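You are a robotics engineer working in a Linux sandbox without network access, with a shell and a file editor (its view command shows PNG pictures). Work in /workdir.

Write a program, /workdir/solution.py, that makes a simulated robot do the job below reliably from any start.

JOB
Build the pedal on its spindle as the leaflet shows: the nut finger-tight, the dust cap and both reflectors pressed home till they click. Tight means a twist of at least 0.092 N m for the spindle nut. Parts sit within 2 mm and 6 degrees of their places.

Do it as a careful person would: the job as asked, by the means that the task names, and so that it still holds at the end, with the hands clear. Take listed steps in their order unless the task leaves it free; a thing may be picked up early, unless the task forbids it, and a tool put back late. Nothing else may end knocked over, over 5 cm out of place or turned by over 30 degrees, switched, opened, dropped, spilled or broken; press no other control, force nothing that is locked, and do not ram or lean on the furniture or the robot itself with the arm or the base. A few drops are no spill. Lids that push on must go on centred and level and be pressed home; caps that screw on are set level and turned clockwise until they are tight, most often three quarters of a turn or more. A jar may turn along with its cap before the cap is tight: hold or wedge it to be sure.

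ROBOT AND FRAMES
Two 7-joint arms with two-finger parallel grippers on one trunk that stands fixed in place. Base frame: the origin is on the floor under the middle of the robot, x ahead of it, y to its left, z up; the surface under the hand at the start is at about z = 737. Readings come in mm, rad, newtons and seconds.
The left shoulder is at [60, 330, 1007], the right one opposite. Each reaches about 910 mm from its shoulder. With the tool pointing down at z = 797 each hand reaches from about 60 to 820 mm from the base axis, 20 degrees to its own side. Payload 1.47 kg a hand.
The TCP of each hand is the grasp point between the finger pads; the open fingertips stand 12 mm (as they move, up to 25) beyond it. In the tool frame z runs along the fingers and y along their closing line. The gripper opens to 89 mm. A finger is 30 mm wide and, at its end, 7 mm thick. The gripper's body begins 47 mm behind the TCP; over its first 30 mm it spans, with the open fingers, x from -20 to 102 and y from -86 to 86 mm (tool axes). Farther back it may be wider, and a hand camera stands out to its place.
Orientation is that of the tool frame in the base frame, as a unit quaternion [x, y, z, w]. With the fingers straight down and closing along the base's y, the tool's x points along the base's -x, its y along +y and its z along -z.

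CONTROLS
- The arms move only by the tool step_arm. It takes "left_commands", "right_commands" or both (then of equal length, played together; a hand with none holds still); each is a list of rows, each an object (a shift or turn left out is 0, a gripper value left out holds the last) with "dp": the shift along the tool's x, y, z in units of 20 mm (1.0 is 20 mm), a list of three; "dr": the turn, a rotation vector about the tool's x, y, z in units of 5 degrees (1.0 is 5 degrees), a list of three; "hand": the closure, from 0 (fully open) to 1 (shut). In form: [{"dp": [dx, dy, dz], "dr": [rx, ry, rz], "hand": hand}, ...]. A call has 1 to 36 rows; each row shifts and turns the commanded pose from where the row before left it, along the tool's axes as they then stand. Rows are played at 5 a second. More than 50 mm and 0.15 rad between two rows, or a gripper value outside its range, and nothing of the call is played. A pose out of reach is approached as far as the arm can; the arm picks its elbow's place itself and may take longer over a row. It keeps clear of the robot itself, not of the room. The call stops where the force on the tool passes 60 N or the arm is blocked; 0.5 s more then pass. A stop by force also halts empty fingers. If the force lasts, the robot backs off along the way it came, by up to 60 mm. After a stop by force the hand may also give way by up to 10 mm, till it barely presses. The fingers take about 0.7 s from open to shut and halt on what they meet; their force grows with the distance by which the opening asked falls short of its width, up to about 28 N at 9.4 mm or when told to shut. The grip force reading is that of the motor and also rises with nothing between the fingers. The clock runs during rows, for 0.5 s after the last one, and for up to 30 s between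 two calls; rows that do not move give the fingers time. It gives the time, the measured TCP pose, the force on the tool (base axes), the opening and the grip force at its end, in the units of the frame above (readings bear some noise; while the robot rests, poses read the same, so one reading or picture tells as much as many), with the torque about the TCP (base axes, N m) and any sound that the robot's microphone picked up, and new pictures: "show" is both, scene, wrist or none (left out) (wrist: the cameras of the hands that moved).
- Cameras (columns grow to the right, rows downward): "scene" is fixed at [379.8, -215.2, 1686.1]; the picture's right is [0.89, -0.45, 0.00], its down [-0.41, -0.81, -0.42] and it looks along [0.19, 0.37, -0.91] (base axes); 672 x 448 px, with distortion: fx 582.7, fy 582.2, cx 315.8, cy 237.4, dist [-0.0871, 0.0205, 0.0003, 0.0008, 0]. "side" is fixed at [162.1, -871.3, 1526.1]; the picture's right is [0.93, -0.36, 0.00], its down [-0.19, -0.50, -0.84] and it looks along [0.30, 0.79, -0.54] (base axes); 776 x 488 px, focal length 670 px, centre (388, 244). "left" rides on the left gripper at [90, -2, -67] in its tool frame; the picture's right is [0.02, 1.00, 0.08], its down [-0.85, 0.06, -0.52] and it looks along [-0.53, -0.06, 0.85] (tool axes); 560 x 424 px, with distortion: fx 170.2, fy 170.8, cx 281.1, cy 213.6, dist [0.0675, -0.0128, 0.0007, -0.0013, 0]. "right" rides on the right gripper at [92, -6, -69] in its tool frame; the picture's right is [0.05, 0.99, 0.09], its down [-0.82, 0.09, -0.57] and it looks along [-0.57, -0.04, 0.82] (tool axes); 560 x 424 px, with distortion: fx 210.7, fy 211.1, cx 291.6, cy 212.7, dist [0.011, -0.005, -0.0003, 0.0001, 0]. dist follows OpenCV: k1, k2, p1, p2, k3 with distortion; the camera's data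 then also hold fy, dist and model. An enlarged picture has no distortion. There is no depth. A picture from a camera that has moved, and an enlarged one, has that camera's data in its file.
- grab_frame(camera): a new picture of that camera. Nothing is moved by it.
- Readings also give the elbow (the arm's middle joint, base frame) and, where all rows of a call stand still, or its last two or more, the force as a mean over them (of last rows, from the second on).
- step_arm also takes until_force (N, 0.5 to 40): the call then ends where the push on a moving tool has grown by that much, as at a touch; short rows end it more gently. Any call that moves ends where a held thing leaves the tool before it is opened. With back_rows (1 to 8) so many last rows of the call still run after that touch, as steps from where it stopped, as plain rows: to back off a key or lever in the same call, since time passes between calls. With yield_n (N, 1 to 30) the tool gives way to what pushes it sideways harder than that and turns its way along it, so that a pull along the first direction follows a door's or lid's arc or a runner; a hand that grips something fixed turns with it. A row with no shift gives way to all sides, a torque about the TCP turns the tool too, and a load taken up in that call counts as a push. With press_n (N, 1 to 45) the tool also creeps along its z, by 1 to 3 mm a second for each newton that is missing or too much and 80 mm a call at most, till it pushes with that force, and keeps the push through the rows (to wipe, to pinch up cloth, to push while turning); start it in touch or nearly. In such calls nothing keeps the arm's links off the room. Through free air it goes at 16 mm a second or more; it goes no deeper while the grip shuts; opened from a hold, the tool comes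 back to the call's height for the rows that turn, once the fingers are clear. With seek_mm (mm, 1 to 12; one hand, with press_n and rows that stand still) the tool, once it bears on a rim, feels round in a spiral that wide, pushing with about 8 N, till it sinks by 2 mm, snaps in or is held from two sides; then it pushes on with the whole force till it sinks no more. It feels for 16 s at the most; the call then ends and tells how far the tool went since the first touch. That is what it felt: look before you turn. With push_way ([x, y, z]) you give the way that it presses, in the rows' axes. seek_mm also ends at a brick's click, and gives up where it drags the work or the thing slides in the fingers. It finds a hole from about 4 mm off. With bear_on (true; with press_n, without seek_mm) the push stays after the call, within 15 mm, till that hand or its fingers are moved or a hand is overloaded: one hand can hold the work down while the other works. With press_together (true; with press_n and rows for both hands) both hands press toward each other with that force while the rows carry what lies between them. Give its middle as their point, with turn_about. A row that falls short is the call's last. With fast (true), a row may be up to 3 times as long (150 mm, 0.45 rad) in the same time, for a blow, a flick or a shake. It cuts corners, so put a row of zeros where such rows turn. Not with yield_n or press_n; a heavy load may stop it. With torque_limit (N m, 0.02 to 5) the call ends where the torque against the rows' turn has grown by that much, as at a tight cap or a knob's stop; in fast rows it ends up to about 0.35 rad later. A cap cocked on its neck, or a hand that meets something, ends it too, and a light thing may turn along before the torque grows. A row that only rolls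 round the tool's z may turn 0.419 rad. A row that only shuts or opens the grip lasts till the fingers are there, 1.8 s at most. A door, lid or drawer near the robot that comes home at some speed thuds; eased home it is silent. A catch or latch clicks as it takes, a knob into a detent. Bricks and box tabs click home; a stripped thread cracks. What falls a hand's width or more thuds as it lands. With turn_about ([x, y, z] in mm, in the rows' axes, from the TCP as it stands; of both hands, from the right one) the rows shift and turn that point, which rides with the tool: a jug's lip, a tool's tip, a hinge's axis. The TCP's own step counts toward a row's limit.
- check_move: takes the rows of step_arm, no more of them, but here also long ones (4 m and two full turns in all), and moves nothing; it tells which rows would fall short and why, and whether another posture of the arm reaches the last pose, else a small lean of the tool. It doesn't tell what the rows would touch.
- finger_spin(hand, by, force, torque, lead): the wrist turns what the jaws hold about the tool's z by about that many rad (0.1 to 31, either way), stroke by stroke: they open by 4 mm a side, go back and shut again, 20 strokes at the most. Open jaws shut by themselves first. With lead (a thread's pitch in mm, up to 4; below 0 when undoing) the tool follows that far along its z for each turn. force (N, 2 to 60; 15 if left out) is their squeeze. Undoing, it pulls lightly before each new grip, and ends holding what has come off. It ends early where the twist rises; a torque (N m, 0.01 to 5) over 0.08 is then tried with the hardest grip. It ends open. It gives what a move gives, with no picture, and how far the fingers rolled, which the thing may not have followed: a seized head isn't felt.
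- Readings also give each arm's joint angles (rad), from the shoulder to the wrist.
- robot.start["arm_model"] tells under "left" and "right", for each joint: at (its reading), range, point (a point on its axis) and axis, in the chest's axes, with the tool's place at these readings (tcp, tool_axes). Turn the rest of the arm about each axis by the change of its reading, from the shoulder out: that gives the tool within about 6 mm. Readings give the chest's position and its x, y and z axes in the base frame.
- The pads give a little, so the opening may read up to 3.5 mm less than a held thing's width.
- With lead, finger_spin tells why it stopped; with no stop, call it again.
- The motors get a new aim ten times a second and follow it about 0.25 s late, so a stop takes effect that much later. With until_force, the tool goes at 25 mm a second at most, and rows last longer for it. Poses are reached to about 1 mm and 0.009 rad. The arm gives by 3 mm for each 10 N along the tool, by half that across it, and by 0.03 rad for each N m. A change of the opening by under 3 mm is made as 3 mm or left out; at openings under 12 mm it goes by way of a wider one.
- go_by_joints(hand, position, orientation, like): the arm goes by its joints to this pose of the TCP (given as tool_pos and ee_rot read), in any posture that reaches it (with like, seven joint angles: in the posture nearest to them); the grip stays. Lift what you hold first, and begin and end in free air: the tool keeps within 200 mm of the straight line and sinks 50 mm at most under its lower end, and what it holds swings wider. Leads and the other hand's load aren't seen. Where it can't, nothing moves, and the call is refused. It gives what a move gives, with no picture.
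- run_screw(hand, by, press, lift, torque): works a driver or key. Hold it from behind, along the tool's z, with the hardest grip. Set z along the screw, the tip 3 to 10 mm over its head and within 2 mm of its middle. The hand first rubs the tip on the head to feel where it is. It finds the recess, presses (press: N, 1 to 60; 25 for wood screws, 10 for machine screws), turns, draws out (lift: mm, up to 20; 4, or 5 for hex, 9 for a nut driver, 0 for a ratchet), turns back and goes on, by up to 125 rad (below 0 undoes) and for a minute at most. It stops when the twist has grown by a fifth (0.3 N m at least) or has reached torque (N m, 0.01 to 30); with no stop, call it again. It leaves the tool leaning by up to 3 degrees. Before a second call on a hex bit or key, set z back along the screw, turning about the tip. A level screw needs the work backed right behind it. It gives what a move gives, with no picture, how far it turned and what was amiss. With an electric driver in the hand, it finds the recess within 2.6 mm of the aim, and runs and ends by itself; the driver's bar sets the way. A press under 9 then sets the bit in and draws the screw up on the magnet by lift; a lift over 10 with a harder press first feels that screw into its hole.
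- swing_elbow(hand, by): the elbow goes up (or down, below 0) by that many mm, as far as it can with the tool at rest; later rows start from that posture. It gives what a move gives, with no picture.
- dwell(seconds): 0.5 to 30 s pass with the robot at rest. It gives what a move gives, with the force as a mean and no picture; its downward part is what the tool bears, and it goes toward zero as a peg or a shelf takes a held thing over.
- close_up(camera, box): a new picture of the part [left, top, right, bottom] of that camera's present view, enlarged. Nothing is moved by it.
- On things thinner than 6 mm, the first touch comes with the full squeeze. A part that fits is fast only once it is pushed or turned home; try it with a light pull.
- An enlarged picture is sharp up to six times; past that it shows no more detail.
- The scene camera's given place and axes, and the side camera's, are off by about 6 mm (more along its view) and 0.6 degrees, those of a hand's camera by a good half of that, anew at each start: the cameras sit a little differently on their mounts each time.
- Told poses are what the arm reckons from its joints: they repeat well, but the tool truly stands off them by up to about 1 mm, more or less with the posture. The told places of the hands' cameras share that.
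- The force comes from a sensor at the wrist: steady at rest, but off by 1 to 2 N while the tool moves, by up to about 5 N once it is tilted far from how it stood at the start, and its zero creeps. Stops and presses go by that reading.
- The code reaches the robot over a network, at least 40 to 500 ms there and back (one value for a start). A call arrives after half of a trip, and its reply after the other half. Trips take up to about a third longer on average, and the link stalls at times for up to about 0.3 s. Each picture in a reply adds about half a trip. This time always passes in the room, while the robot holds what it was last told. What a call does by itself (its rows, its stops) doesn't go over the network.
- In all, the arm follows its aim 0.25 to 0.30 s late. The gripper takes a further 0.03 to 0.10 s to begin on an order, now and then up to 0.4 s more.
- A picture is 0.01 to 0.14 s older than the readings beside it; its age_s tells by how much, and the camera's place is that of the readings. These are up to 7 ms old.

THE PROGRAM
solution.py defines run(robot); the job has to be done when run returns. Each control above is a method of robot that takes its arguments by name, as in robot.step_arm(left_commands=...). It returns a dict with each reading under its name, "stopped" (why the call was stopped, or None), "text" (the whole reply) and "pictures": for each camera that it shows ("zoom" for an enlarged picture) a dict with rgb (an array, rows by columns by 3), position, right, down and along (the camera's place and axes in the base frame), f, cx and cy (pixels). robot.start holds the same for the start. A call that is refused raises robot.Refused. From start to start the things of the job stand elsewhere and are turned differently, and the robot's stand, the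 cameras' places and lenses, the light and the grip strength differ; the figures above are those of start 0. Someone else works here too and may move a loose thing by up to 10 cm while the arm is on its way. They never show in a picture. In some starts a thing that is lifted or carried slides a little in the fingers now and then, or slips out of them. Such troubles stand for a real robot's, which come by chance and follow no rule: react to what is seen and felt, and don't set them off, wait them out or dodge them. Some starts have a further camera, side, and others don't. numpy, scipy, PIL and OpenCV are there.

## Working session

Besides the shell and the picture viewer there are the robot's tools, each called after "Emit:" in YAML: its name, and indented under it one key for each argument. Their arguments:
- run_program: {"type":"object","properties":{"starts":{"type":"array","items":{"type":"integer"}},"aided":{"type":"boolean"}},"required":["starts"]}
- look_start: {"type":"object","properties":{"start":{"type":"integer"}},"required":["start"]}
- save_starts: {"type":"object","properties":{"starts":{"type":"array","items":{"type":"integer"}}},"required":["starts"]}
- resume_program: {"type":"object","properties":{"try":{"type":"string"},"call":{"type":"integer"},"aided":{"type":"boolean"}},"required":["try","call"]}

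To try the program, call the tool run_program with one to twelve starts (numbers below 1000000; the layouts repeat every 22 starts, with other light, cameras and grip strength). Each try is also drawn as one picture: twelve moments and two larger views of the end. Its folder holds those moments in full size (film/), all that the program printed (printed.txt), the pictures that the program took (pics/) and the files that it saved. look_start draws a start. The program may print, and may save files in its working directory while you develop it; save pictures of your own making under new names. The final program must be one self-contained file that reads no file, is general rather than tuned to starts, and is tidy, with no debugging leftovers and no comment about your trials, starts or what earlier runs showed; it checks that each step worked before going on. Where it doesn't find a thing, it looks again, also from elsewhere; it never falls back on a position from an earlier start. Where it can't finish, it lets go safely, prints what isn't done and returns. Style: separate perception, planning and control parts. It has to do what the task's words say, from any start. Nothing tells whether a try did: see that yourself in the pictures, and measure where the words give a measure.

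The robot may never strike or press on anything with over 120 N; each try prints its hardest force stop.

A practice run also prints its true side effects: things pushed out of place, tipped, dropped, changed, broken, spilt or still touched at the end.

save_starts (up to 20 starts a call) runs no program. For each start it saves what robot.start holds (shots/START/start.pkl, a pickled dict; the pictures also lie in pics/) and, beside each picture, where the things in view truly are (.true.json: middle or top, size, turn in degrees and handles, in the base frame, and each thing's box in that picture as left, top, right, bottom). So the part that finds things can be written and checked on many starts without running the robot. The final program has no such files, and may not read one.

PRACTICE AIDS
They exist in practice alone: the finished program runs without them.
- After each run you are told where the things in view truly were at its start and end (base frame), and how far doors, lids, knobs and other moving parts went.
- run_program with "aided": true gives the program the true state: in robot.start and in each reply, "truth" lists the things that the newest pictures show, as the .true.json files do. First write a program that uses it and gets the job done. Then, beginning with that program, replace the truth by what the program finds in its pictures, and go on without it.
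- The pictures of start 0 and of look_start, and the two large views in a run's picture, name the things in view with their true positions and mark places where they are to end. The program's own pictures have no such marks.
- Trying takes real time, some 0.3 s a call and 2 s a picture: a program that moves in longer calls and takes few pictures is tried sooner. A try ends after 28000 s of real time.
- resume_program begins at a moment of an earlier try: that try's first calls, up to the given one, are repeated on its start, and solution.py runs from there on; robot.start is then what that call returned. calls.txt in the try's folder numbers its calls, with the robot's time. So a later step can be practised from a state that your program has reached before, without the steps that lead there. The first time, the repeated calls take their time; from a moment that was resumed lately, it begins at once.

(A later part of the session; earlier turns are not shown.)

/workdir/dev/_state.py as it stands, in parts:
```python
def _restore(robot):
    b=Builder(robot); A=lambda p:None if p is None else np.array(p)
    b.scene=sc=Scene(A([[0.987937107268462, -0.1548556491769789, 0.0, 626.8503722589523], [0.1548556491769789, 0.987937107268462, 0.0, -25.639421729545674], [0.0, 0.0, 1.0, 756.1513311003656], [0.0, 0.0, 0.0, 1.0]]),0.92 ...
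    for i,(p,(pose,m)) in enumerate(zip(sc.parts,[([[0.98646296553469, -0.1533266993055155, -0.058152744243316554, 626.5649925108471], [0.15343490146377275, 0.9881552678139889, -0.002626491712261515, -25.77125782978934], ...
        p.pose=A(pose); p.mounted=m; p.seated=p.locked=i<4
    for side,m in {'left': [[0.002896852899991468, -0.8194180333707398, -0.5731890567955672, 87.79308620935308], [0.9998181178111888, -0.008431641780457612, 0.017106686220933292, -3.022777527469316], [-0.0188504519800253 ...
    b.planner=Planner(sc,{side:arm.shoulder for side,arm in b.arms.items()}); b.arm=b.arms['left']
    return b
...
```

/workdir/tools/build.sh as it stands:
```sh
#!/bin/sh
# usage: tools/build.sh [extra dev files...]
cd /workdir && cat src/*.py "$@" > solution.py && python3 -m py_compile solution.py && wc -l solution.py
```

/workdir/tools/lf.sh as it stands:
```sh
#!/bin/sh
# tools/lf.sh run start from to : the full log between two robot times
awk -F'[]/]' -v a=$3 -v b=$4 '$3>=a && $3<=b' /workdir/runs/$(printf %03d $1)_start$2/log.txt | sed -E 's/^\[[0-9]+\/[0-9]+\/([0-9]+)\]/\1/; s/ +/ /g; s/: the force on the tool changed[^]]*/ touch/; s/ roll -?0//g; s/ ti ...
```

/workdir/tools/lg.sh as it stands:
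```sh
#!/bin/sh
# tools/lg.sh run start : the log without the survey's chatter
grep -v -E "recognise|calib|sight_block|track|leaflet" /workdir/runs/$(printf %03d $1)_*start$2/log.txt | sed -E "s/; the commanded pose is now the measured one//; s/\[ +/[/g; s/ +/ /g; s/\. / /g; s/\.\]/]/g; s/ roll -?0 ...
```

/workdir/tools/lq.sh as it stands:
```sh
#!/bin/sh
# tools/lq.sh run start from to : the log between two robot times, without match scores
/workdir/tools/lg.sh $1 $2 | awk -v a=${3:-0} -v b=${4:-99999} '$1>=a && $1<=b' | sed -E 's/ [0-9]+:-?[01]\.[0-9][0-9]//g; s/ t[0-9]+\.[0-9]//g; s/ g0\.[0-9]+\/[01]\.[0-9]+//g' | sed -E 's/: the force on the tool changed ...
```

```bash
cd /workdir && python3 tools/state.py 47/195 96 5 6; sed -i "s/b.arm=b.arms\['left'\]/b.arm=b.arms['right']/" dev/_state.py; tools/build.sh dev/log.py dev/_state.py; sed -n 925,929p runs/047_start195/calls.txt
```

```text
2419 solution.py
925 1571.3 s step_arm
926 1572.3 s step_arm
927 1575.2 s step_arm
928 1577.9 s step_arm
929 1580.3 s step_arm
```

Emit:
resume_program:
  try: "047_start195"
  call: 928

```text
start 195: the program ran to its end; ended at 2049 s after 252 calls; force stops 0; side effects: none; picture: runs/052_start195/film.png
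truly, at the start (base frame, mm): pedal seal middle [574.0, -112.0, 758.0], turned -88.0 degrees; red sealed bearing middle [599.0, 155.0, 759.0], turned 73.0 degrees; pedal body middle [639.0, -127.0, 787.0], turned 160.0 degrees; green sealed bearing middle [665.0, 149.0, 760.0], turned -96.0 degrees; spindle nut middle [571.0, 47.0, 753.0], turned 160.0 degrees; dust cap middle [825.0, -181.0, 748.0], turned -125.0 degrees; pedal reflector middle [715.0, -111.0, 773.0], turned 77.0 degrees; pedal reflector middle [741.0, -114.0, 773.0], turned 93.0 degrees; spindle block middle [638.0, 17.0, 811.0], turned -96.0 degrees; pedal board middle [666.0, 14.0, 750.0], turned -96.0 degrees
truly, at the end (base frame, mm): pedal seal middle [642.0, 20.0, 788.0], turned -106.0 degrees; red sealed bearing middle [642.0, 21.0, 793.0], turned 77.0 degrees; pedal body middle [642.0, 21.0, 825.0], turned -95.0 degrees; green sealed bearing middle [642.0, 21.0, 860.0], turned -65.0 degrees; spindle nut middle [642.0, 21.0, 868.0], turned 14.0 degrees; dust cap middle [642.0, 21.0, 868.0], turned -56.0 degrees; pedal reflector middle [718.0, -108.0, 773.0], turned 77.0 degrees; pedal reflector middle [744.0, -111.0, 773.0], turned 92.0 degrees
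dust cap: it could not be taken from where it was last seen
dust cap: it could not be taken from where it was last seen
dust cap fitted
```

```bash
cd /workdir && W=180 tools/lq.sh 52 195 | grep -v "recognise.*-> 0\.[0-4]" | head -50
```

```text
1585 not reached [-0.25 -0.57 1.36] [0.34 -0.18 0.07]
1589 transfer dust cap None
1589 touch body right cost 1.1 w 30 end [640 19 871] face -134 lean 5 foot [-5.95 -0 85.16]
1617 not reached [0.05 -0.56 -1.3 ] [-0.11 -0.17 0.06]
1619 fixture True [641.79 20.84 750.09] yaw -5.7 body [-0 0 0] yaw -90.0
1640 not reached [0.33 -1.08 -0.69] [0.27 -0.33 0.07]
1644 not reached [-0.65 -0.26 -0.99] [0.31 -0.17 -0.08]
1646 fixture True [642.05 20.91 749.88] yaw -5.7 body [0 -0 0] yaw -128.5
1646 transfer dust cap None
1646 DRAGPLAN dust cap right cost 51.5 [685 -12 832] face 150 lean 5 way [-12.12 -7 0 ]
1667 loose dust cap False [670.71 -8.29 790.66] [680.02 -9.19 793 ] yaw 80.8 tilt 104.0 table 738.8 
1667 SETBACK it could not be taken from where it was last seen
1675 transfer dust cap right cost 18.9 w 30 pick [788 -423 766] face 170 lean 60 end [451 -145 768] face -60 lean -30 foot [0.4 -0 15.82]
1695 loose dust cap True [801.92 -425.53 747.09] [801.92 -425.53 756.73] yaw 4.5 tilt 180.0 table 737.5 
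1695 transfer dust cap right cost 18.9 w 30 pick [788 -423 764] face 169 lean 60 end [451 -145 766] face -60 lean -30 foot [0.4 -0 15.82]
1707 UNWIND right [-1 -8 25 108 -1 70 25]
1718 not reached [1.7 -0.06 1.41] [0.04 0.31 -0.28]
1728 work_free True -11.7:0 w 30.0
1728 transfer dust cap right cost 14.5 w 30 end [451 -145 766] face -60 lean -30 foot [0.4 -0 15.82]
1741 not reached [-0.2 0.21 1.4 ] [0.04 -0.11 0.13]
1743 held d(tool) [-0.31 0.45 0.61] rot [1.03 1.43 1.82]
1759 press [30 2 1.8] 18.6 18.6:4 18.6:2 w 30.0
1762 transfer dust cap right cost 7.5 w 30 pick [468 -174 768] face 120 lean -30 end [629 13 883] face -149 lean 60 h 0.9 foot [-14.4 -0 24.37]
1777 not reached [0.23 -1.37 -0.42] [-0.38 0.05 -0.29]
1781 loose dust cap False [460.2 -160.7 753.93] [455.38 -152.36 753.93] yaw -150.0 tilt 90.0 table 737.5 
1781 SETBACK it could not be taken from where it was last seen
1817 transfer dust cap right cost 19.0 w 30 pick [487 -188 766] face 160 lean -30 end [582 -235 763] face 165 lean 60 foot [-4.27 0 12.7 ]
1832 not reached [-0.88 0.37 -0.88] [-0.01 -0.01 0.05]
1836 loose dust cap True [478.25 -184.73 747.6 ] [478.25 -184.73 757.23] yaw 0.2 tilt 180.0 table 738.0 
1836 transfer dust cap right cost 19.0 w 30 pick [488 -187 766] face 165 lean -30 end [582 -235 763] face 165 lean 60 foot [-4.27 0 12.7 ]
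1855 work_free True -3.5:-2 -7.3:-2 -10.4:-2 w 30.0
1855 transfer dust cap right cost 15.1 w 30 end [582 -235 763] face 165 lean 60 foot [-4.27 0 12.7 ]
1863 held d(tool) [0.91 0.34 -0.27] rot [-0.01 -0.21 0.03]
1879 press [30 2 1.8] 19.1 19.1:2 19.1:6 19.1:3 w 30.0
1883 transfer dust cap right cost 6.9 w 30 pick [615 -244 768] face 165 lean -30 end [633 10 883] face -134 lean 60 h 0.9 foot [-14.4 0 24.37]
1895 loose dust cap True [601.61 -239.83 752.87] [592.31 -237.34 752.87] yaw 75.0 tilt 90.0 table 737.8 
1895 transfer dust cap right cost 6.9 w 30 pick [616 -244 767] face 165 lean -30 end [634 11 883] face -134 lean 60 h 0.9 foot [-14.4 0 24.37]
1910 work_free True -3.8:-1 -7.0:-1 -10.8:-2 w 30.0
1910 transfer dust cap right cost 3.0 w 30 end [634 11 883] face -134 lean 60 h 0.9 foot [-14.4 0 24.37]
1921 fixture True [641.35 20.27 749.68] yaw -5.8 body [0 -0 0] yaw -128.5
1921 held d(tool) [2.84 -0.01 -1.54] rot [0.05 -0.11 -0.09]
1927 held d(tool) [0 0 -0.02] rot [-0.01 -0.08 0.02]
1934 press [7.5 5 1.8] 4.8 3.3:2 4.7:4 4.8:5 4.8:3 w 30.0
1939 press [2.7 8 4 ] 0.6 0.1:3 0.3:7 0.6:9 0.6:-1 w 30.0
1942 touch dust cap right cost 0.3 w 0 end [641 20 906] face -149 lean -0 foot [0 0 47.47]
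1948 UNWIND right [-3 -8 28 108 -1 70 24]
1956 fixture True [642.29 20.83 749.78] yaw -5.6 body [0 0 0] yaw -128.1
1956 mounted dust cap True [-0.08 -0.01 1.75] yaw 0.6 tilt 0.5 high -42 
1956 touch dust cap right cost 0.4 w 0 end [642 21 906] face -149 lean -0 foot [0 0 47.47]
1964 not reached [-0.39 0.17 -1.37] [0.53 -0.21 -0.09]
```

```bash
cd /workdir && tools/lf.sh 52 195 1580 1680 | grep recognise | cut -c1-260; tools/lf.sh 52 195 1759 1820 | cut -c1-260
```

```text
1589 recognise dust cap [ 576. -104.53 752.52] -> 0.19 [ 565.81 -102.52 771.11] yaw 65.0 tilt 90.0 v6:0.18 v6:0.19 v6:0.18 v6:0.19 v6:0.19 v6:0.17 
1589 recognise dust cap [662.8 75.87 752.52] -> 0.51 [651.9 66.08 788.7 ] yaw 170.8 tilt 90.0 v7:0.25 v7:0.62 v7:0.49 v7:0.87 
1589 recognise dust cap [682.8 -20.53 752.52] -> 0.62 [680.02 -9.19 791.74] yaw 80.8 tilt 104.0 v8:0.22 v8:0.22 v8:0.31 v8:0.47 v8:0.62 v8:0.64 v8:0.64 v8:0.38 v8:0.33 v8:0.44 v8:0.46 v8:0.44 v8:0.49 v8:0.51 
1589 recognise dust cap [554.4 123.07 752.52] -> 0.18 [562.3 137.09 763.7 ] yaw 82.4 tilt 90.0 v9:0.16 v9:0.20 v9:0.17 v9:0.17 v9:0.19 v9:0.43 v9:0.44 
1675 recognise dust cap [ 794.8 -424.75 753.79] -> 0.83 [ 801.93 -425.48 758.06] yaw 4.9 tilt 180.0 v21:0.74 v21:0.73 v21:0.83 
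1759 press [30. 2. 1.8] 18.6 18.6:4(-1,-1) 18.6:2(-1,1) w 30.0
1762 transfer dust cap right cost 7.5 w 30 pick [ 468. -174. 768.] face 120 lean -30 end [629. 13. 883.] face -149 lean 60 h 0.9 foot [-14.4 -0. 24.37]
1781 loose dust cap False [ 460.2 -160.7 753.93] [ 455.38 -152.36 753.93] yaw -150.0 tilt 90.0 table 737.5 v25:0.19 v26:0.14 =0.05 t89.3 v25:0.18 v26:0.17 =0.07 t90.1 
1781 SETBACK it could not be taken from where it was last seen
1796 track [642.11 19.85 748.55] yaw -5.6 [643.18 19.32 748.55] yaw -5.8 v27:0.95 v27:0.52
1796 recognise dust cap [ 577.6 -103.58 752.46] -> 0.43 [ 573.63 -110.85 770.97] yaw 146.2 tilt 90.0 v32:0.54 v32:0.57 v32:0.57 v32:0.43 v32:0.46 v32:0.47 v32:0.48 v32:0.50 v32:0.55 v32:0.56 v32:0.46 v32:0.47 
1796 recognise dust cap [742. 192.02 752.46] -> 0.4 [726.79 192.08 763.58] yaw -4.1 tilt 90.0 v33:0.32 v33:0.39 v33:0.40 v33:0.19 v33:0.29 v33:0.33 v33:0.23 v33:0.34 v33:0.44 v33:0.44 
1796 recognise dust cap [730. 192.82 752.46] -> 0.45 [727.27 191.13 763.58] yaw -5.7 tilt 90.0 v34:0.32 v34:0.33 v34:0.39 v34:0.44 v34:0.45 v34:0.23 v34:0.28 v34:0.33 v34:0.23 v34:0.33 v34:0.43 v34:0.33 
1796 recognise dust cap [611.2 162.42 752.46] -> 0.21 [612.62 161.17 770.97] yaw 104.8 tilt 90.0 v35:0.17 v35:0.20 v35:0.21 v35:0.17 v35:0.18 v35:0.15 
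1817 track [639.91 18.81 748.55] yaw -5.6 [641.32 20.29 748.55] yaw -5.7 v36:0.96 v36:0.47
1817 recognise dust cap [ 473.6 -182.78 752.46] -> 0.89 [ 477.37 -184.67 756.73] yaw -5.1 tilt 180.0 v41:0.90 v41:0.91 v41:0.89 
1817 transfer dust cap right cost 19.0 w 30 pick [ 487. -188. 766.] face 160 lean -30 end [ 582. -235. 763.] face 165 lean 60 h None foot [-4.27 0. 12.7 ]
```

```bash
cd /workdir && cat src/35_perception.py
```

```text
def crossing(views, points):
    """Where the lines of sight from the views through these points meet."""
    ways = [unit(point - view.eye) for view, point in zip(views, points)]
    across = [np.eye(3) - np.outer(way, way) for way in ways]
    return np.linalg.solve(sum(across), sum(a @ view.eye for a, view in zip(across, views)))


def measure(views, shape, guesses, radius, spread, blockers=()):
    """Finds the shape in each of two views and fits it to both: (the poorer agreement, pose)."""
    found = [match(view, shape, guesses, radius, spread, blockers, level=False) for view in views]
    best = best_of(found)[1]
    middle = crossing(views, [apply(pose, shape.middle) for _, pose in found])
    crossed = shift(*middle - apply(best, shape.middle)) @ best
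    poses = [refine(views, shape, pose, spread, reach, blockers)
             for pose, reach in ((best, 1.5), (crossed, 1.5), (crossed, shape.radius / 13))]
    return best_of((min(agreement(view, shape, pose, blockers) for view in views), pose) for pose in poses)


# ---------------------------------------------------------------------------------------------
# Perception: cameras, and finding things on the table
# ---------------------------------------------------------------------------------------------

SEEN = 0.3  # the agreement from which a shape counts as seen where it is expected
FOUND = 0.45  # the same for a search of the whole table
SURE = 0.6  # from here on no other lookout needs trying
PLAIN = 0.7  # from here on no other pose needs trying
LOOSE = [4, 4, 4, 4, 4, 4]  # the spread of a fit to a loose part
PAINTS = {"blue": (-1, 0, 1), "orange": (1, 0, -1), "red": (1, -1.6, 0.6), "green": (-1, 1.6, -0.6),
          "black": (-0.3, -0.4, -0.3)}  # weights of the logarithms of red, green and blue


def picture_pose(picture):
    pose = shift(*picture["position"])
    pose[:3, :3] = Rotation.from_matrix(np.transpose([picture[k] for k in ("right", "down", "along")])).as_matrix()
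    return pose


class Camera:
    """A hand's camera. Its mount is its pose in the tool frame."""

    def __init__(self, robot, side, tool):
        self.robot, self.side = robot, side
        self.lens = robot.grab_frame(camera=side)["pictures"][side]
        self.told = self.mount = inverse(tool) @ picture_pose(self.lens)
        self.calibrated = False

    def shoot(self, points):
        """An enlarged picture of these points of the tool frame, and the tool's pose according to it."""
        lens, local = self.lens, apply(inverse(self.mount), points)
        flat = np.clip(local[:, :2] / np.maximum(local[:, 2:], 1.0), -1.7, 1.7)
        square = np.minimum(dot(flat, flat), 3.0)[:, None]
        k1, k2 = lens.get("dist", (0, 0))[:2]
        pixels = flat * (1 + k1 * square + k2 * square ** 2) * lens["f"] + [lens["cx"], lens["cy"]]
        size = np.array(lens["rgb"].shape[1::-1])
        low, high = np.clip([pixels.min(0), pixels.max(0)], 0, size)
        extent = size * max(1 / 6, *(high - low) / size)
        corner = np.clip((low + high - extent) / 2, 0, size - extent)
        frame = [int(round(value)) for value in (*corner, *corner + extent)]
        picture = self.robot.close_up(camera=self.side, box=frame)["pictures"]["zoom"]
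        return picture, picture_pose(picture) @ inverse(self.told)

    def sight_fingers(self, width, which):
        """Sightings of some of the two fingers, for calibrating."""
        poses = [fingers(np.eye(4), width)[k][1] for k in which]
        picture, _ = self.shoot(np.vstack([around(apply(pose, finger_shape().points), 9) for pose in poses]))
        return [(View(picture, self.told), pose) for pose in poses]

    def calibrate(self, sightings):
        score, error = camera_error(sightings)
        if score > SEEN:
            self.mount, self.calibrated = error @ self.told, True


def paint_map(view, paint):
    return np.log(view.rgb + 8) @ np.float32(PAINTS[paint])


def painted(view, part, pose, blockers=()):
    """Whether the red or green band that tells the three rings apart is as it should be for this part."""
    if part.paint not in ("red", "green", "black"):
        return True
    points = apply(pose, part.shape.cloud)
    points = points[unblocked(view, points, blockers)]
    if len(points) < 8:
        return False
    redness = paint_map(view, "red")
    green, red = np.percentile(sample(redness, view.project(points)[None]), [8, 92]) - np.median(redness)
    return part.paint == ("black" if max(red, -green) < 0.3 else "red" if red > -green else "green")


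class Overhead:
    """A view redrawn as a map of a level plane, with the parts hidden by known things marked."""

    def __init__(self, view, low, high, height, cell):
        xs, ys = np.meshgrid(*[np.arange(a, b, cell) for a, b in zip(low, high)])
        self.view, self.cell, self.points = view, cell, np.dstack([xs, ys, np.full(xs.shape, height)])
        self.pixels = view.project(self.points)
        blur = max(0.3, 0.4 * cell / np.median(view.grain(self.points)))
        self.tones = np.log(sample(cv2.GaussianBlur(view.rgb, (0, 0), blur), self.pixels) + 8)

    def blurred(self, image, size):
        return cv2.GaussianBlur(image, (0, 0), size / self.cell)

    def open_to_view(self, things):
        hidden = np.zeros(self.view.size[::-1], np.uint8)
        for shape, pose in [*things, *self.view.blockers]:
            pixels = np.clip(self.view.project(around(apply(pose, shape.points), 2.5)), -1e4, 1e4)
            cv2.fillConvexPoly(hidden, cv2.convexHull(pixels.astype(np.int32)), 255)
        return (sample(hidden, self.pixels) == 0) & self.view.shows(self.points)

    def open_ground(self, scene, part):
        """Where the part might show: on the table, the board, the block's top, or a peg if it is round."""
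        pegs = scene.fittings[:len(PEGS)] if part.round else ()
        slab, *spindle = scene.block_shape.solids
        local = apply(inverse(scene.block), self.view.cast(self.pixels, apply(scene.block, slab.span[1] * UP)))
        on_top = abs(local).max(-1) < 48 * scene.scale
        others = scene.things(scene.block_shape, *pegs)[1:] + [(Shape(spindle), scene.block)]
        return self.open_to_view(others) & (on_top | self.open_to_view([(Shape([slab]), scene.block)]))

    def contrast(self):
        """The tones against those of the ground round about."""
        ground = cv2.medianBlur(np.uint8(70 * (self.tones - 2)), 2 * int(45 / self.cell) + 1)
        return self.tones - (np.float32(ground) / 70 + 2)

    def peaks(self, scores, count, apart):
        """The highest (score, point), keeping a distance from each other."""
        scores, found = scores.copy(), []
        while len(found) < count and scores.max() > 0:
            row, col = np.unravel_index(scores.argmax(), scores.shape)
            found.append((float(scores[row, col]), self.points[row, col]))
            cv2.circle(scores, (int(col), int(row)), int(apart / self.cell), 0, -1)
        return found

    def spots(self, part, ground):
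        """Places that look like the part in colour and size."""
        likeness = self.contrast @ np.float32(PAINTS[part.paint])
        size = 2.5 if part.paint == "orange" else min(part.shape.radius / 2.2, 10)
        scores = self.blurred(likeness * ground, size)
        window = np.ones((2 * int(2.5 * size / self.cell) + 1,) * 2, np.uint8)
        scores = np.minimum(scores, cv2.morphologyEx(scores, cv2.MORPH_TOPHAT, window))
        return self.peaks(scores, 6, max(12, 0.6 * part.shape.radius))

    def busy_spots(self, part, ground):
        """Places with edges in all directions, as on bare steel, which has no colour of its own."""
        fine = self.blurred(self.tones, 0.7)
        slope = cv2.Scharr(fine, -1, 1, 0) + 1j * cv2.Scharr(fine, -1, 0, 1)
        field = (slope ** 2).sum(-1) * ground
        total, real, imaginary = [self.blurred(np.float32(values), 0.5 * part.shape.radius)
                                  for values in (abs(field), field.real, field.imag)]
        return self.peaks(np.sqrt(np.maximum(total - np.hypot(real, imaginary), 0)), 6, 14)


def block_spots(overhead):
    """Places where something blue-grey is ringed by wood."""
    blueness = overhead.blurred(overhead.tones @ np.float32(PAINTS["blue"]), 6)

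    def ring(radius):
        return np.array([ndimage.shift(blueness, radius / overhead.cell * spin[:2, 0], order=0, mode="nearest")
                         for spin in spins(22.5)])
    scores = np.percentile(ring(32), 25, axis=0) - np.percentile(ring(80), 75, axis=0)
    return [point for _, point in overhead.peaks(np.float32(scores * overhead.open_to_view([])), 3, 60)]


def sight_block(view, point):
    """The view and a pose, of any size, in which the block shows near this point; None if it does not."""
    guesses = [shift(*point) @ spin @ grown(size) for spin in spins(5, 90) for size in (0.88, 0.92, 0.96, 1.0, 1.05)]
    score, pose = match(view, block_shape(), guesses, 35, [5, 5, 10, 0.3, 0.3, 5])
    return (view, pose) if score > FOUND else None


def size_block(sightings):
    """The block's pose and scale from two sightings."""
    (views, poses), shape = zip(*sightings), block_shape()
    middles = [apply(pose, 27 * UP) for pose in poses]
    ratio = length(crossing(views, middles) - views[0].eye) / length(middles[0] - views[0].eye)
    pose = refine(views, shape, about(views[0].eye, grown(ratio)) @ poses[0], [4, 4, 4, 0.6, 0.6, 2, 0.03], 2.5)
    return upright(pose, np.zeros(3)), float(length(pose[:3, 0]))


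def track_board(view, scene):
    """Brings the places of the board and of the block up to date from one view, as far as they show in it."""
    def tracked(shape, pose):
        guesses = [pose @ turn(z=angle) for angle in range(-42, 43, 3)]
        score, found = match(view, shape, guesses, 110, [5, 5, 0.001, 0.001, 0.001, 5])
        return upright(found, np.zeros(3)) if score > SEEN else pose

    scene.move_board(tracked(scene.board_shape, scene.board))
    scene.move_block(tracked(scene.block_shape, scene.block))


def board_side(view, block, scale):
    """The square block's pose, turned so that the board and its fittings lie as in the view."""
    shapes = [board_shape(), *fitting_shapes()[3:]]
    return best_of((sum(Trace(view, shape, block @ spin @ grown(scale)).best_shift(1, 4)[0] for shape in shapes),
                    block @ spin) for spin in spins(90))[1]


def find_leaflet(view, scene):
    """The pose of the sheet, from the step to white at its foot behind the board; None if there is none."""
    brightness = cv2.GaussianBlur(-paint_map(view, "black"), (0, 0), 1)
    depths, sides = np.arange(150, 380, 2.0), np.arange(-400, 401, 10.0)
    grid = np.dstack([*np.meshgrid(depths, sides), np.zeros((len(sides), len(depths)))])
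    found = []
    for angle in np.arange(-30, 31):
        frame = placed(scene.board, [*scene.board[:2, 3], scene.table]) @ turn(z=angle)
        points = apply(frame, grid)
        seen = view.shows(points) & ~scene.over_board(points - 10 * frame[:3, 0])
        step = ndimage.correlate1d(sample(brightness, view.project(points)), np.repeat([-1, 0, 1], [5, 1, 5]) / 5, 1)
        scores = ndimage.uniform_filter1d(np.where(seen, np.tanh(2 * step), 0.15), 41, 0, mode="constant")
        row, col = np.unravel_index(scores.argmax(), scores.shape)
        found.append((scores[row, col], frame @ shift(*grid[row, col])))
    score, pose = best_of(found)
    return pose if score > 0.25 else None


def resting_guesses(view, scene, part, point, rotations):
    """The part lying in each of these ways, so that its middle shows where this point does."""
    poses, pixel = [], view.project(point)
    for rotation in rotations:
        middle = point
        for _ in range(2):
            pose = part.resting(rotation, scene.ground(middle))
            middle = view.cast(pixel, apply(pose, part.shape.middle))
        poses.append(part.resting(rotation, scene.ground(middle)))
    return poses


def leads(overheads, scene, part):
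    """The places where the part is most likely to lie, by colour, by texture and by outline."""
    grounds = [overhead.open_ground(scene, part) for overhead in overheads]
    cues = [Overhead.spots] * (part.paint in PAINTS) + [Overhead.busy_spots] * (part.paint in ("steel", "red", "green"))
    ranked = []
    for cue in cues:
        found = sorted(((strength, overhead.view, point) for overhead, ground in zip(overheads, grounds)
                        for strength, point in cue(overhead, part, ground)), key=lambda entry: -entry[0])
        for strength, view, point in found[:10 if len(part.rests) < 30 else 4]:
            grain = view.grain(point)
            shrink = max(1, round(part.shape.radius / 32 / grain))
            outline = max(Trace(view, part.shape, guess).best_shift(shrink, 0.6 * part.shape.radius / grain)[0]
                          for guess in resting_guesses(view, scene, part, point, part.rests))
            ranked.append((outline * np.sqrt(strength / found[0][0]), point))
    points = []
    for _, point in sorted(ranked, key=lambda entry: -entry[0]):
        if all(length(point - other) > 10 for other in points):
            points.append(point)
    return points[:4]


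def likeliest(view, shape, fits):
    """The best of these (agreement, pose). Of two that agree alike, the one that accounts for more edges wins."""
    return max(fits, key=lambda entry: entry[0] * Trace(view, shape, entry[1]).weights.sum() ** 0.15)


def homed_in(find, part, pose, angle, propped):
    """The best (agreement, pose) that find gives for guesses round this pose.

    A part that may be propped up is tipped this way and that for as long as it then shows better.
    """
    def turned(axes, by):
        middle = apply(pose, part.shape.middle)
        return [pose] + [about(middle, turn(*sign * by * axis)) @ pose for axis in axes for sign in (-1, 1)]

    before, (score, pose) = 0.0, find(turned([UP], angle))
    while propped and max(before + 0.02, SEEN) < score < PLAIN + 0.1:
        before, (score, pose) = score, best_of([(score, pose), find(turned(pose[:3, :3].T, 10))])
    return score, pose


def recognise(view, scene, part, point):
    """How well the part shows near this point, lying on any face or propped up: (agreement, pose).

    A fit that rests on few edges counts for less.
    """
    blockers, shape, propped = scene.standing(part.shape), part.shape, scene.may_prop(part, point)
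    find = functools.partial(match, view, shape, radius=4, spread=LOOSE, blockers=blockers)

    def best(rotations):
        _, pose = find(resting_guesses(view, scene, part, point, rotations), radius=6 + 0.6 * shape.radius)
        fits = [homed_in(find, part, pose @ flip, 5, propped and part.round) for flip in part.flips]
        return likeliest(view, shape, fits)

    score, pose = best(part.rests)
    if propped and score < PLAIN:
        step, leans = (12, (23, 90)) if part is scene.body else (12 if part.keyed else 30, (20, 40, 60, 78))
        leaning = best([spin @ turn(x=lean) @ turn(z=90) for spin in spins(step) for lean in leans])
        score, pose = best_of([(score, pose), leaning]) if leaning[0] > PLAIN - 0.1 else (score, pose)
    rotation = placed(part.squared(pose, 12 if propped else 45), 0)
    rested, = resting_guesses(view, scene, part, apply(pose, shape.middle), [rotation])
    outline, whole = [trace.weights.sum() + 1 for trace in (
        Trace(view, shape, pose, scene.things(shape)[1:]), Trace(view, shape, shift(*point - shape.middle)))]
    return score * painted(view, part, pose, blockers) * min(outline / whole, 1) ** 0.3, rested


# ---------------------------------------------------------------------------------------------
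# Perception: measuring from close by
# ---------------------------------------------------------------------------------------------

def gauge(views, scene, pose):
    """Brings the kit's size up to date from two views of the body, its largest part. Returns the body's pose."""
    body, blockers = scene.body, scene.standing(scene.body.shape)
    growth = length(refine(views, body.shape, pose, LOOSE + [0.02], 1.2, blockers)[:3, 0])
    scene.gauged.append(scene.scale * growth)
    if abs(np.median(scene.gauged) - scene.scale) > 0.002:
        scene.resize(float(np.median(scene.gauged)))
    return refine(views, body.shape, pose, LOOSE, 1.2, blockers)


def measure_loose(views, scene, part):
    """Brings a loose part's pose up to date. Returns whether it is still where it was seen."""
    blockers, middle = scene.standing(part.shape), part.middle
    find = functools.partial(measure, views, part.shape, radius=14, spread=LOOSE, blockers=blockers)
    propped = scene.may_prop(part, middle)
    score, pose = likeliest(views[0], part.shape,
                            [homed_in(find, part, part.pose @ flip, 10, propped) for flip in part.flips])
    if score < SEEN or not any(painted(view, part, pose, blockers) for view in views):
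        return False
    if part is scene.body and score > FOUND:
        pose = gauge(views, scene, pose)
    pose = part.squared(pose, 8 if propped else 20)
    offset = apply(pose, part.shape.middle) - middle
    if length(offset) < 8:
        scene.reframe(shift(*offset[:2]))
    rise = apply(pose, part.shape.points)[:, 2].min() - scene.ground(middle + offset)[2]
    if abs(rise) < 5:
        scene.reframe(shift(z=rise))
    part.pose = pose
    return True


def measure_upright(views, scene, shape, pose, period, lean=0.1):
    """Measures a thing that may have slid or turned about its upright axis: (agreement, pose)."""
    found, spread = (-1.0, pose), [4, 4, 4, lean, lean, 3]
    for angles in ((0, -5, 5), np.arange(0, period, 6)):
        guesses = [(found[1] if found[0] > FOUND else pose) @ turn(z=angle) for angle in angles]
        found = best_of([found, measure(views, shape, guesses, 14, spread, scene.standing(shape))])
        if found[0] > SURE + 0.05:
            break
    turned = heading(found[1][:3, 0]) - heading(pose[:3, 0])
    return found[0], found[1] @ turn(z=wrapped(turned, period) - turned)


def measure_fixture(views, scene):
    """Brings the poses of the block and of the body on it up to date. Returns whether they were seen."""
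    body = scene.body
    score, pose = measure_upright(views, scene, scene.block_shape, scene.block, 90)
    block = upright(pose, UP * SPINDLE_TIP * scene.scale) if score > FOUND else scene.block
    if not body.mounted:
        scene.move_block(block)
        return score > FOUND
    bare, wobbly = score > SURE, not scene.top_bearing.seated
    score, pose = measure_upright(views, scene, body.shape, body.pose, 180, 2 if wobbly else 0.1)
    if bare and score < SEEN / 2 and not body.seated:  # it has come off the spindle
        body.pose, body.mounted = None, False
    if score < FOUND:
        return False
    found = gauge(views, scene, pose) if score > SURE else pose
    pose = upright(found, UP * 0.9 * body.shape.high[2])
    if body.seated:  # it hides much of the block, and tells the spindle's place better
        block = placed(block, place(found if wobbly else pose) - place(body.seat.home))
    scene.move_block(block)
    scene.move_body(pose)
    if body.seated and wobbly:
        score, block = measure(views, thread_shape().scaled(scene.scale), [block], 3, [1, 1, 0.1, 0.01, 0.01, 0.01],
                               scene.standing(scene.block_shape))
        if score > FOUND:
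            scene.block = placed(scene.block, [*block[:2, 3], scene.block[2, 3]])
    return True


def measure_mounted(views, scene, part):
    """Brings up to date the pose of a part that was let go on its seat. Returns whether it is still there."""
    home, blockers = scene.home(part), scene.standing(part.shape)
    heights = np.arange(0, max(apply(inverse(home), place(part.pose))[2], 0) + 4, 4)

    def best(turns):
        guesses = [home @ shift(z=height) @ spin for height in heights for spin in turns]
        return measure(views, part.shape, guesses, 3, [0.5, 0.5, 3, 3, 3, 6], blockers)

    score, pose = best(spins(15, 60) if part.seat.threaded else [np.eye(4)])
    if part.round and score < SURE:  # it may hang askew
        score, pose = best_of([(score, pose), best([spin @ turn(x=lean) for spin in spins(30) for lean in (14, 28)])])
    offset = apply(inverse(home) @ pose, part.shape.middle) - part.shape.middle
    if score < (FOUND if part.round else SEEN) or length(offset[:2]) > 4 or offset[2] < -3:
        return False
    part.pose = pose
    return any(painted(view, part, pose, blockers) for view in views)


def height_above_home(scene, part):
    return part.middle[2] - apply(scene.home(part), part.shape.middle)[2]


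def body_skew(scene, way):
    """How far the mounted body is turned from facing this way with a broad side."""
    return wrapped(heading(scene.body.pose[:3, 1]) - heading(way), 180)


def blur_all_but_orange(view):
    """Rids the view of edges that could be taken for a reflector's short ends. Bright wood is a little orange, too."""
    redness = cv2.GaussianBlur(np.log(view.rgb + 8) @ np.float32([1, -1, 0]), (0, 0), 1)
    orange = redness > np.median(redness) + 0.1 + view.rgb[..., 0] / 1000
    sharp = np.minimum(5 * cv2.GaussianBlur(np.float32(orange), (0, 0), 3.5), 1)[..., None]
    view.rgb, view.fields = sharp * view.rgb + (1 - sharp) * cv2.GaussianBlur(view.rgb, (0, 0), 12), {}


def measure_held(view, tool, part, expected):
    """The held part's pose in the tool frame, or None. It may have slid, swung or rolled between the pads."""
    pivot, sideways = UP * (fingertip(10) - 6), turn(z=heading(tool[:3, 1]) - 90)
    spread = [0.7, 0.5, 2, 0.5, 2, 0.5 if part.keyed else 4]
    if part.keyed and abs(expected[1, 1]) > 0.7:  # of a slab seen face on, the distance and the swing hardly show
        spread[0] = spread[4] = 0.25
    if part.paint == "orange":
        blur_all_but_orange(view)
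    swung = [about(pivot, turn(y=angle)) @ expected for angle in range(-48, 49, 8)]
    rolled = [expected @ turn(z=angle) for angle in range(-24, 25, 8)]
    score, pose = match(view, part.shape, [tool @ expected], 2.5, spread, axes=sideways, level=False)
    if score < SURE:
        moved = match(view, part.shape, tool @ np.array(swung + rolled), 12, spread, axes=sideways, level=False)
        score, pose = moved if moved[0] > score + 0.1 else (score, pose)
    sight = unit(min(apply(pose, part.shape.points), key=lambda point: point[2]) - view.eye)
    farther = dot(apply(pose @ inverse(expected), pivot) - apply(tool, pivot), sight)
    if part.keyed and abs(farther) < 1.8:  # so thin a part does not show its distance that closely
        pose = shift(*-farther * sight) @ pose
    return inverse(tool) @ pose if score > SEEN else None
```

```bash
cd /workdir && tools/build.sh dev/log.py && rm -rf src_053.bak && cp -r src src_053.bak
```

```text
2404 solution.py
```

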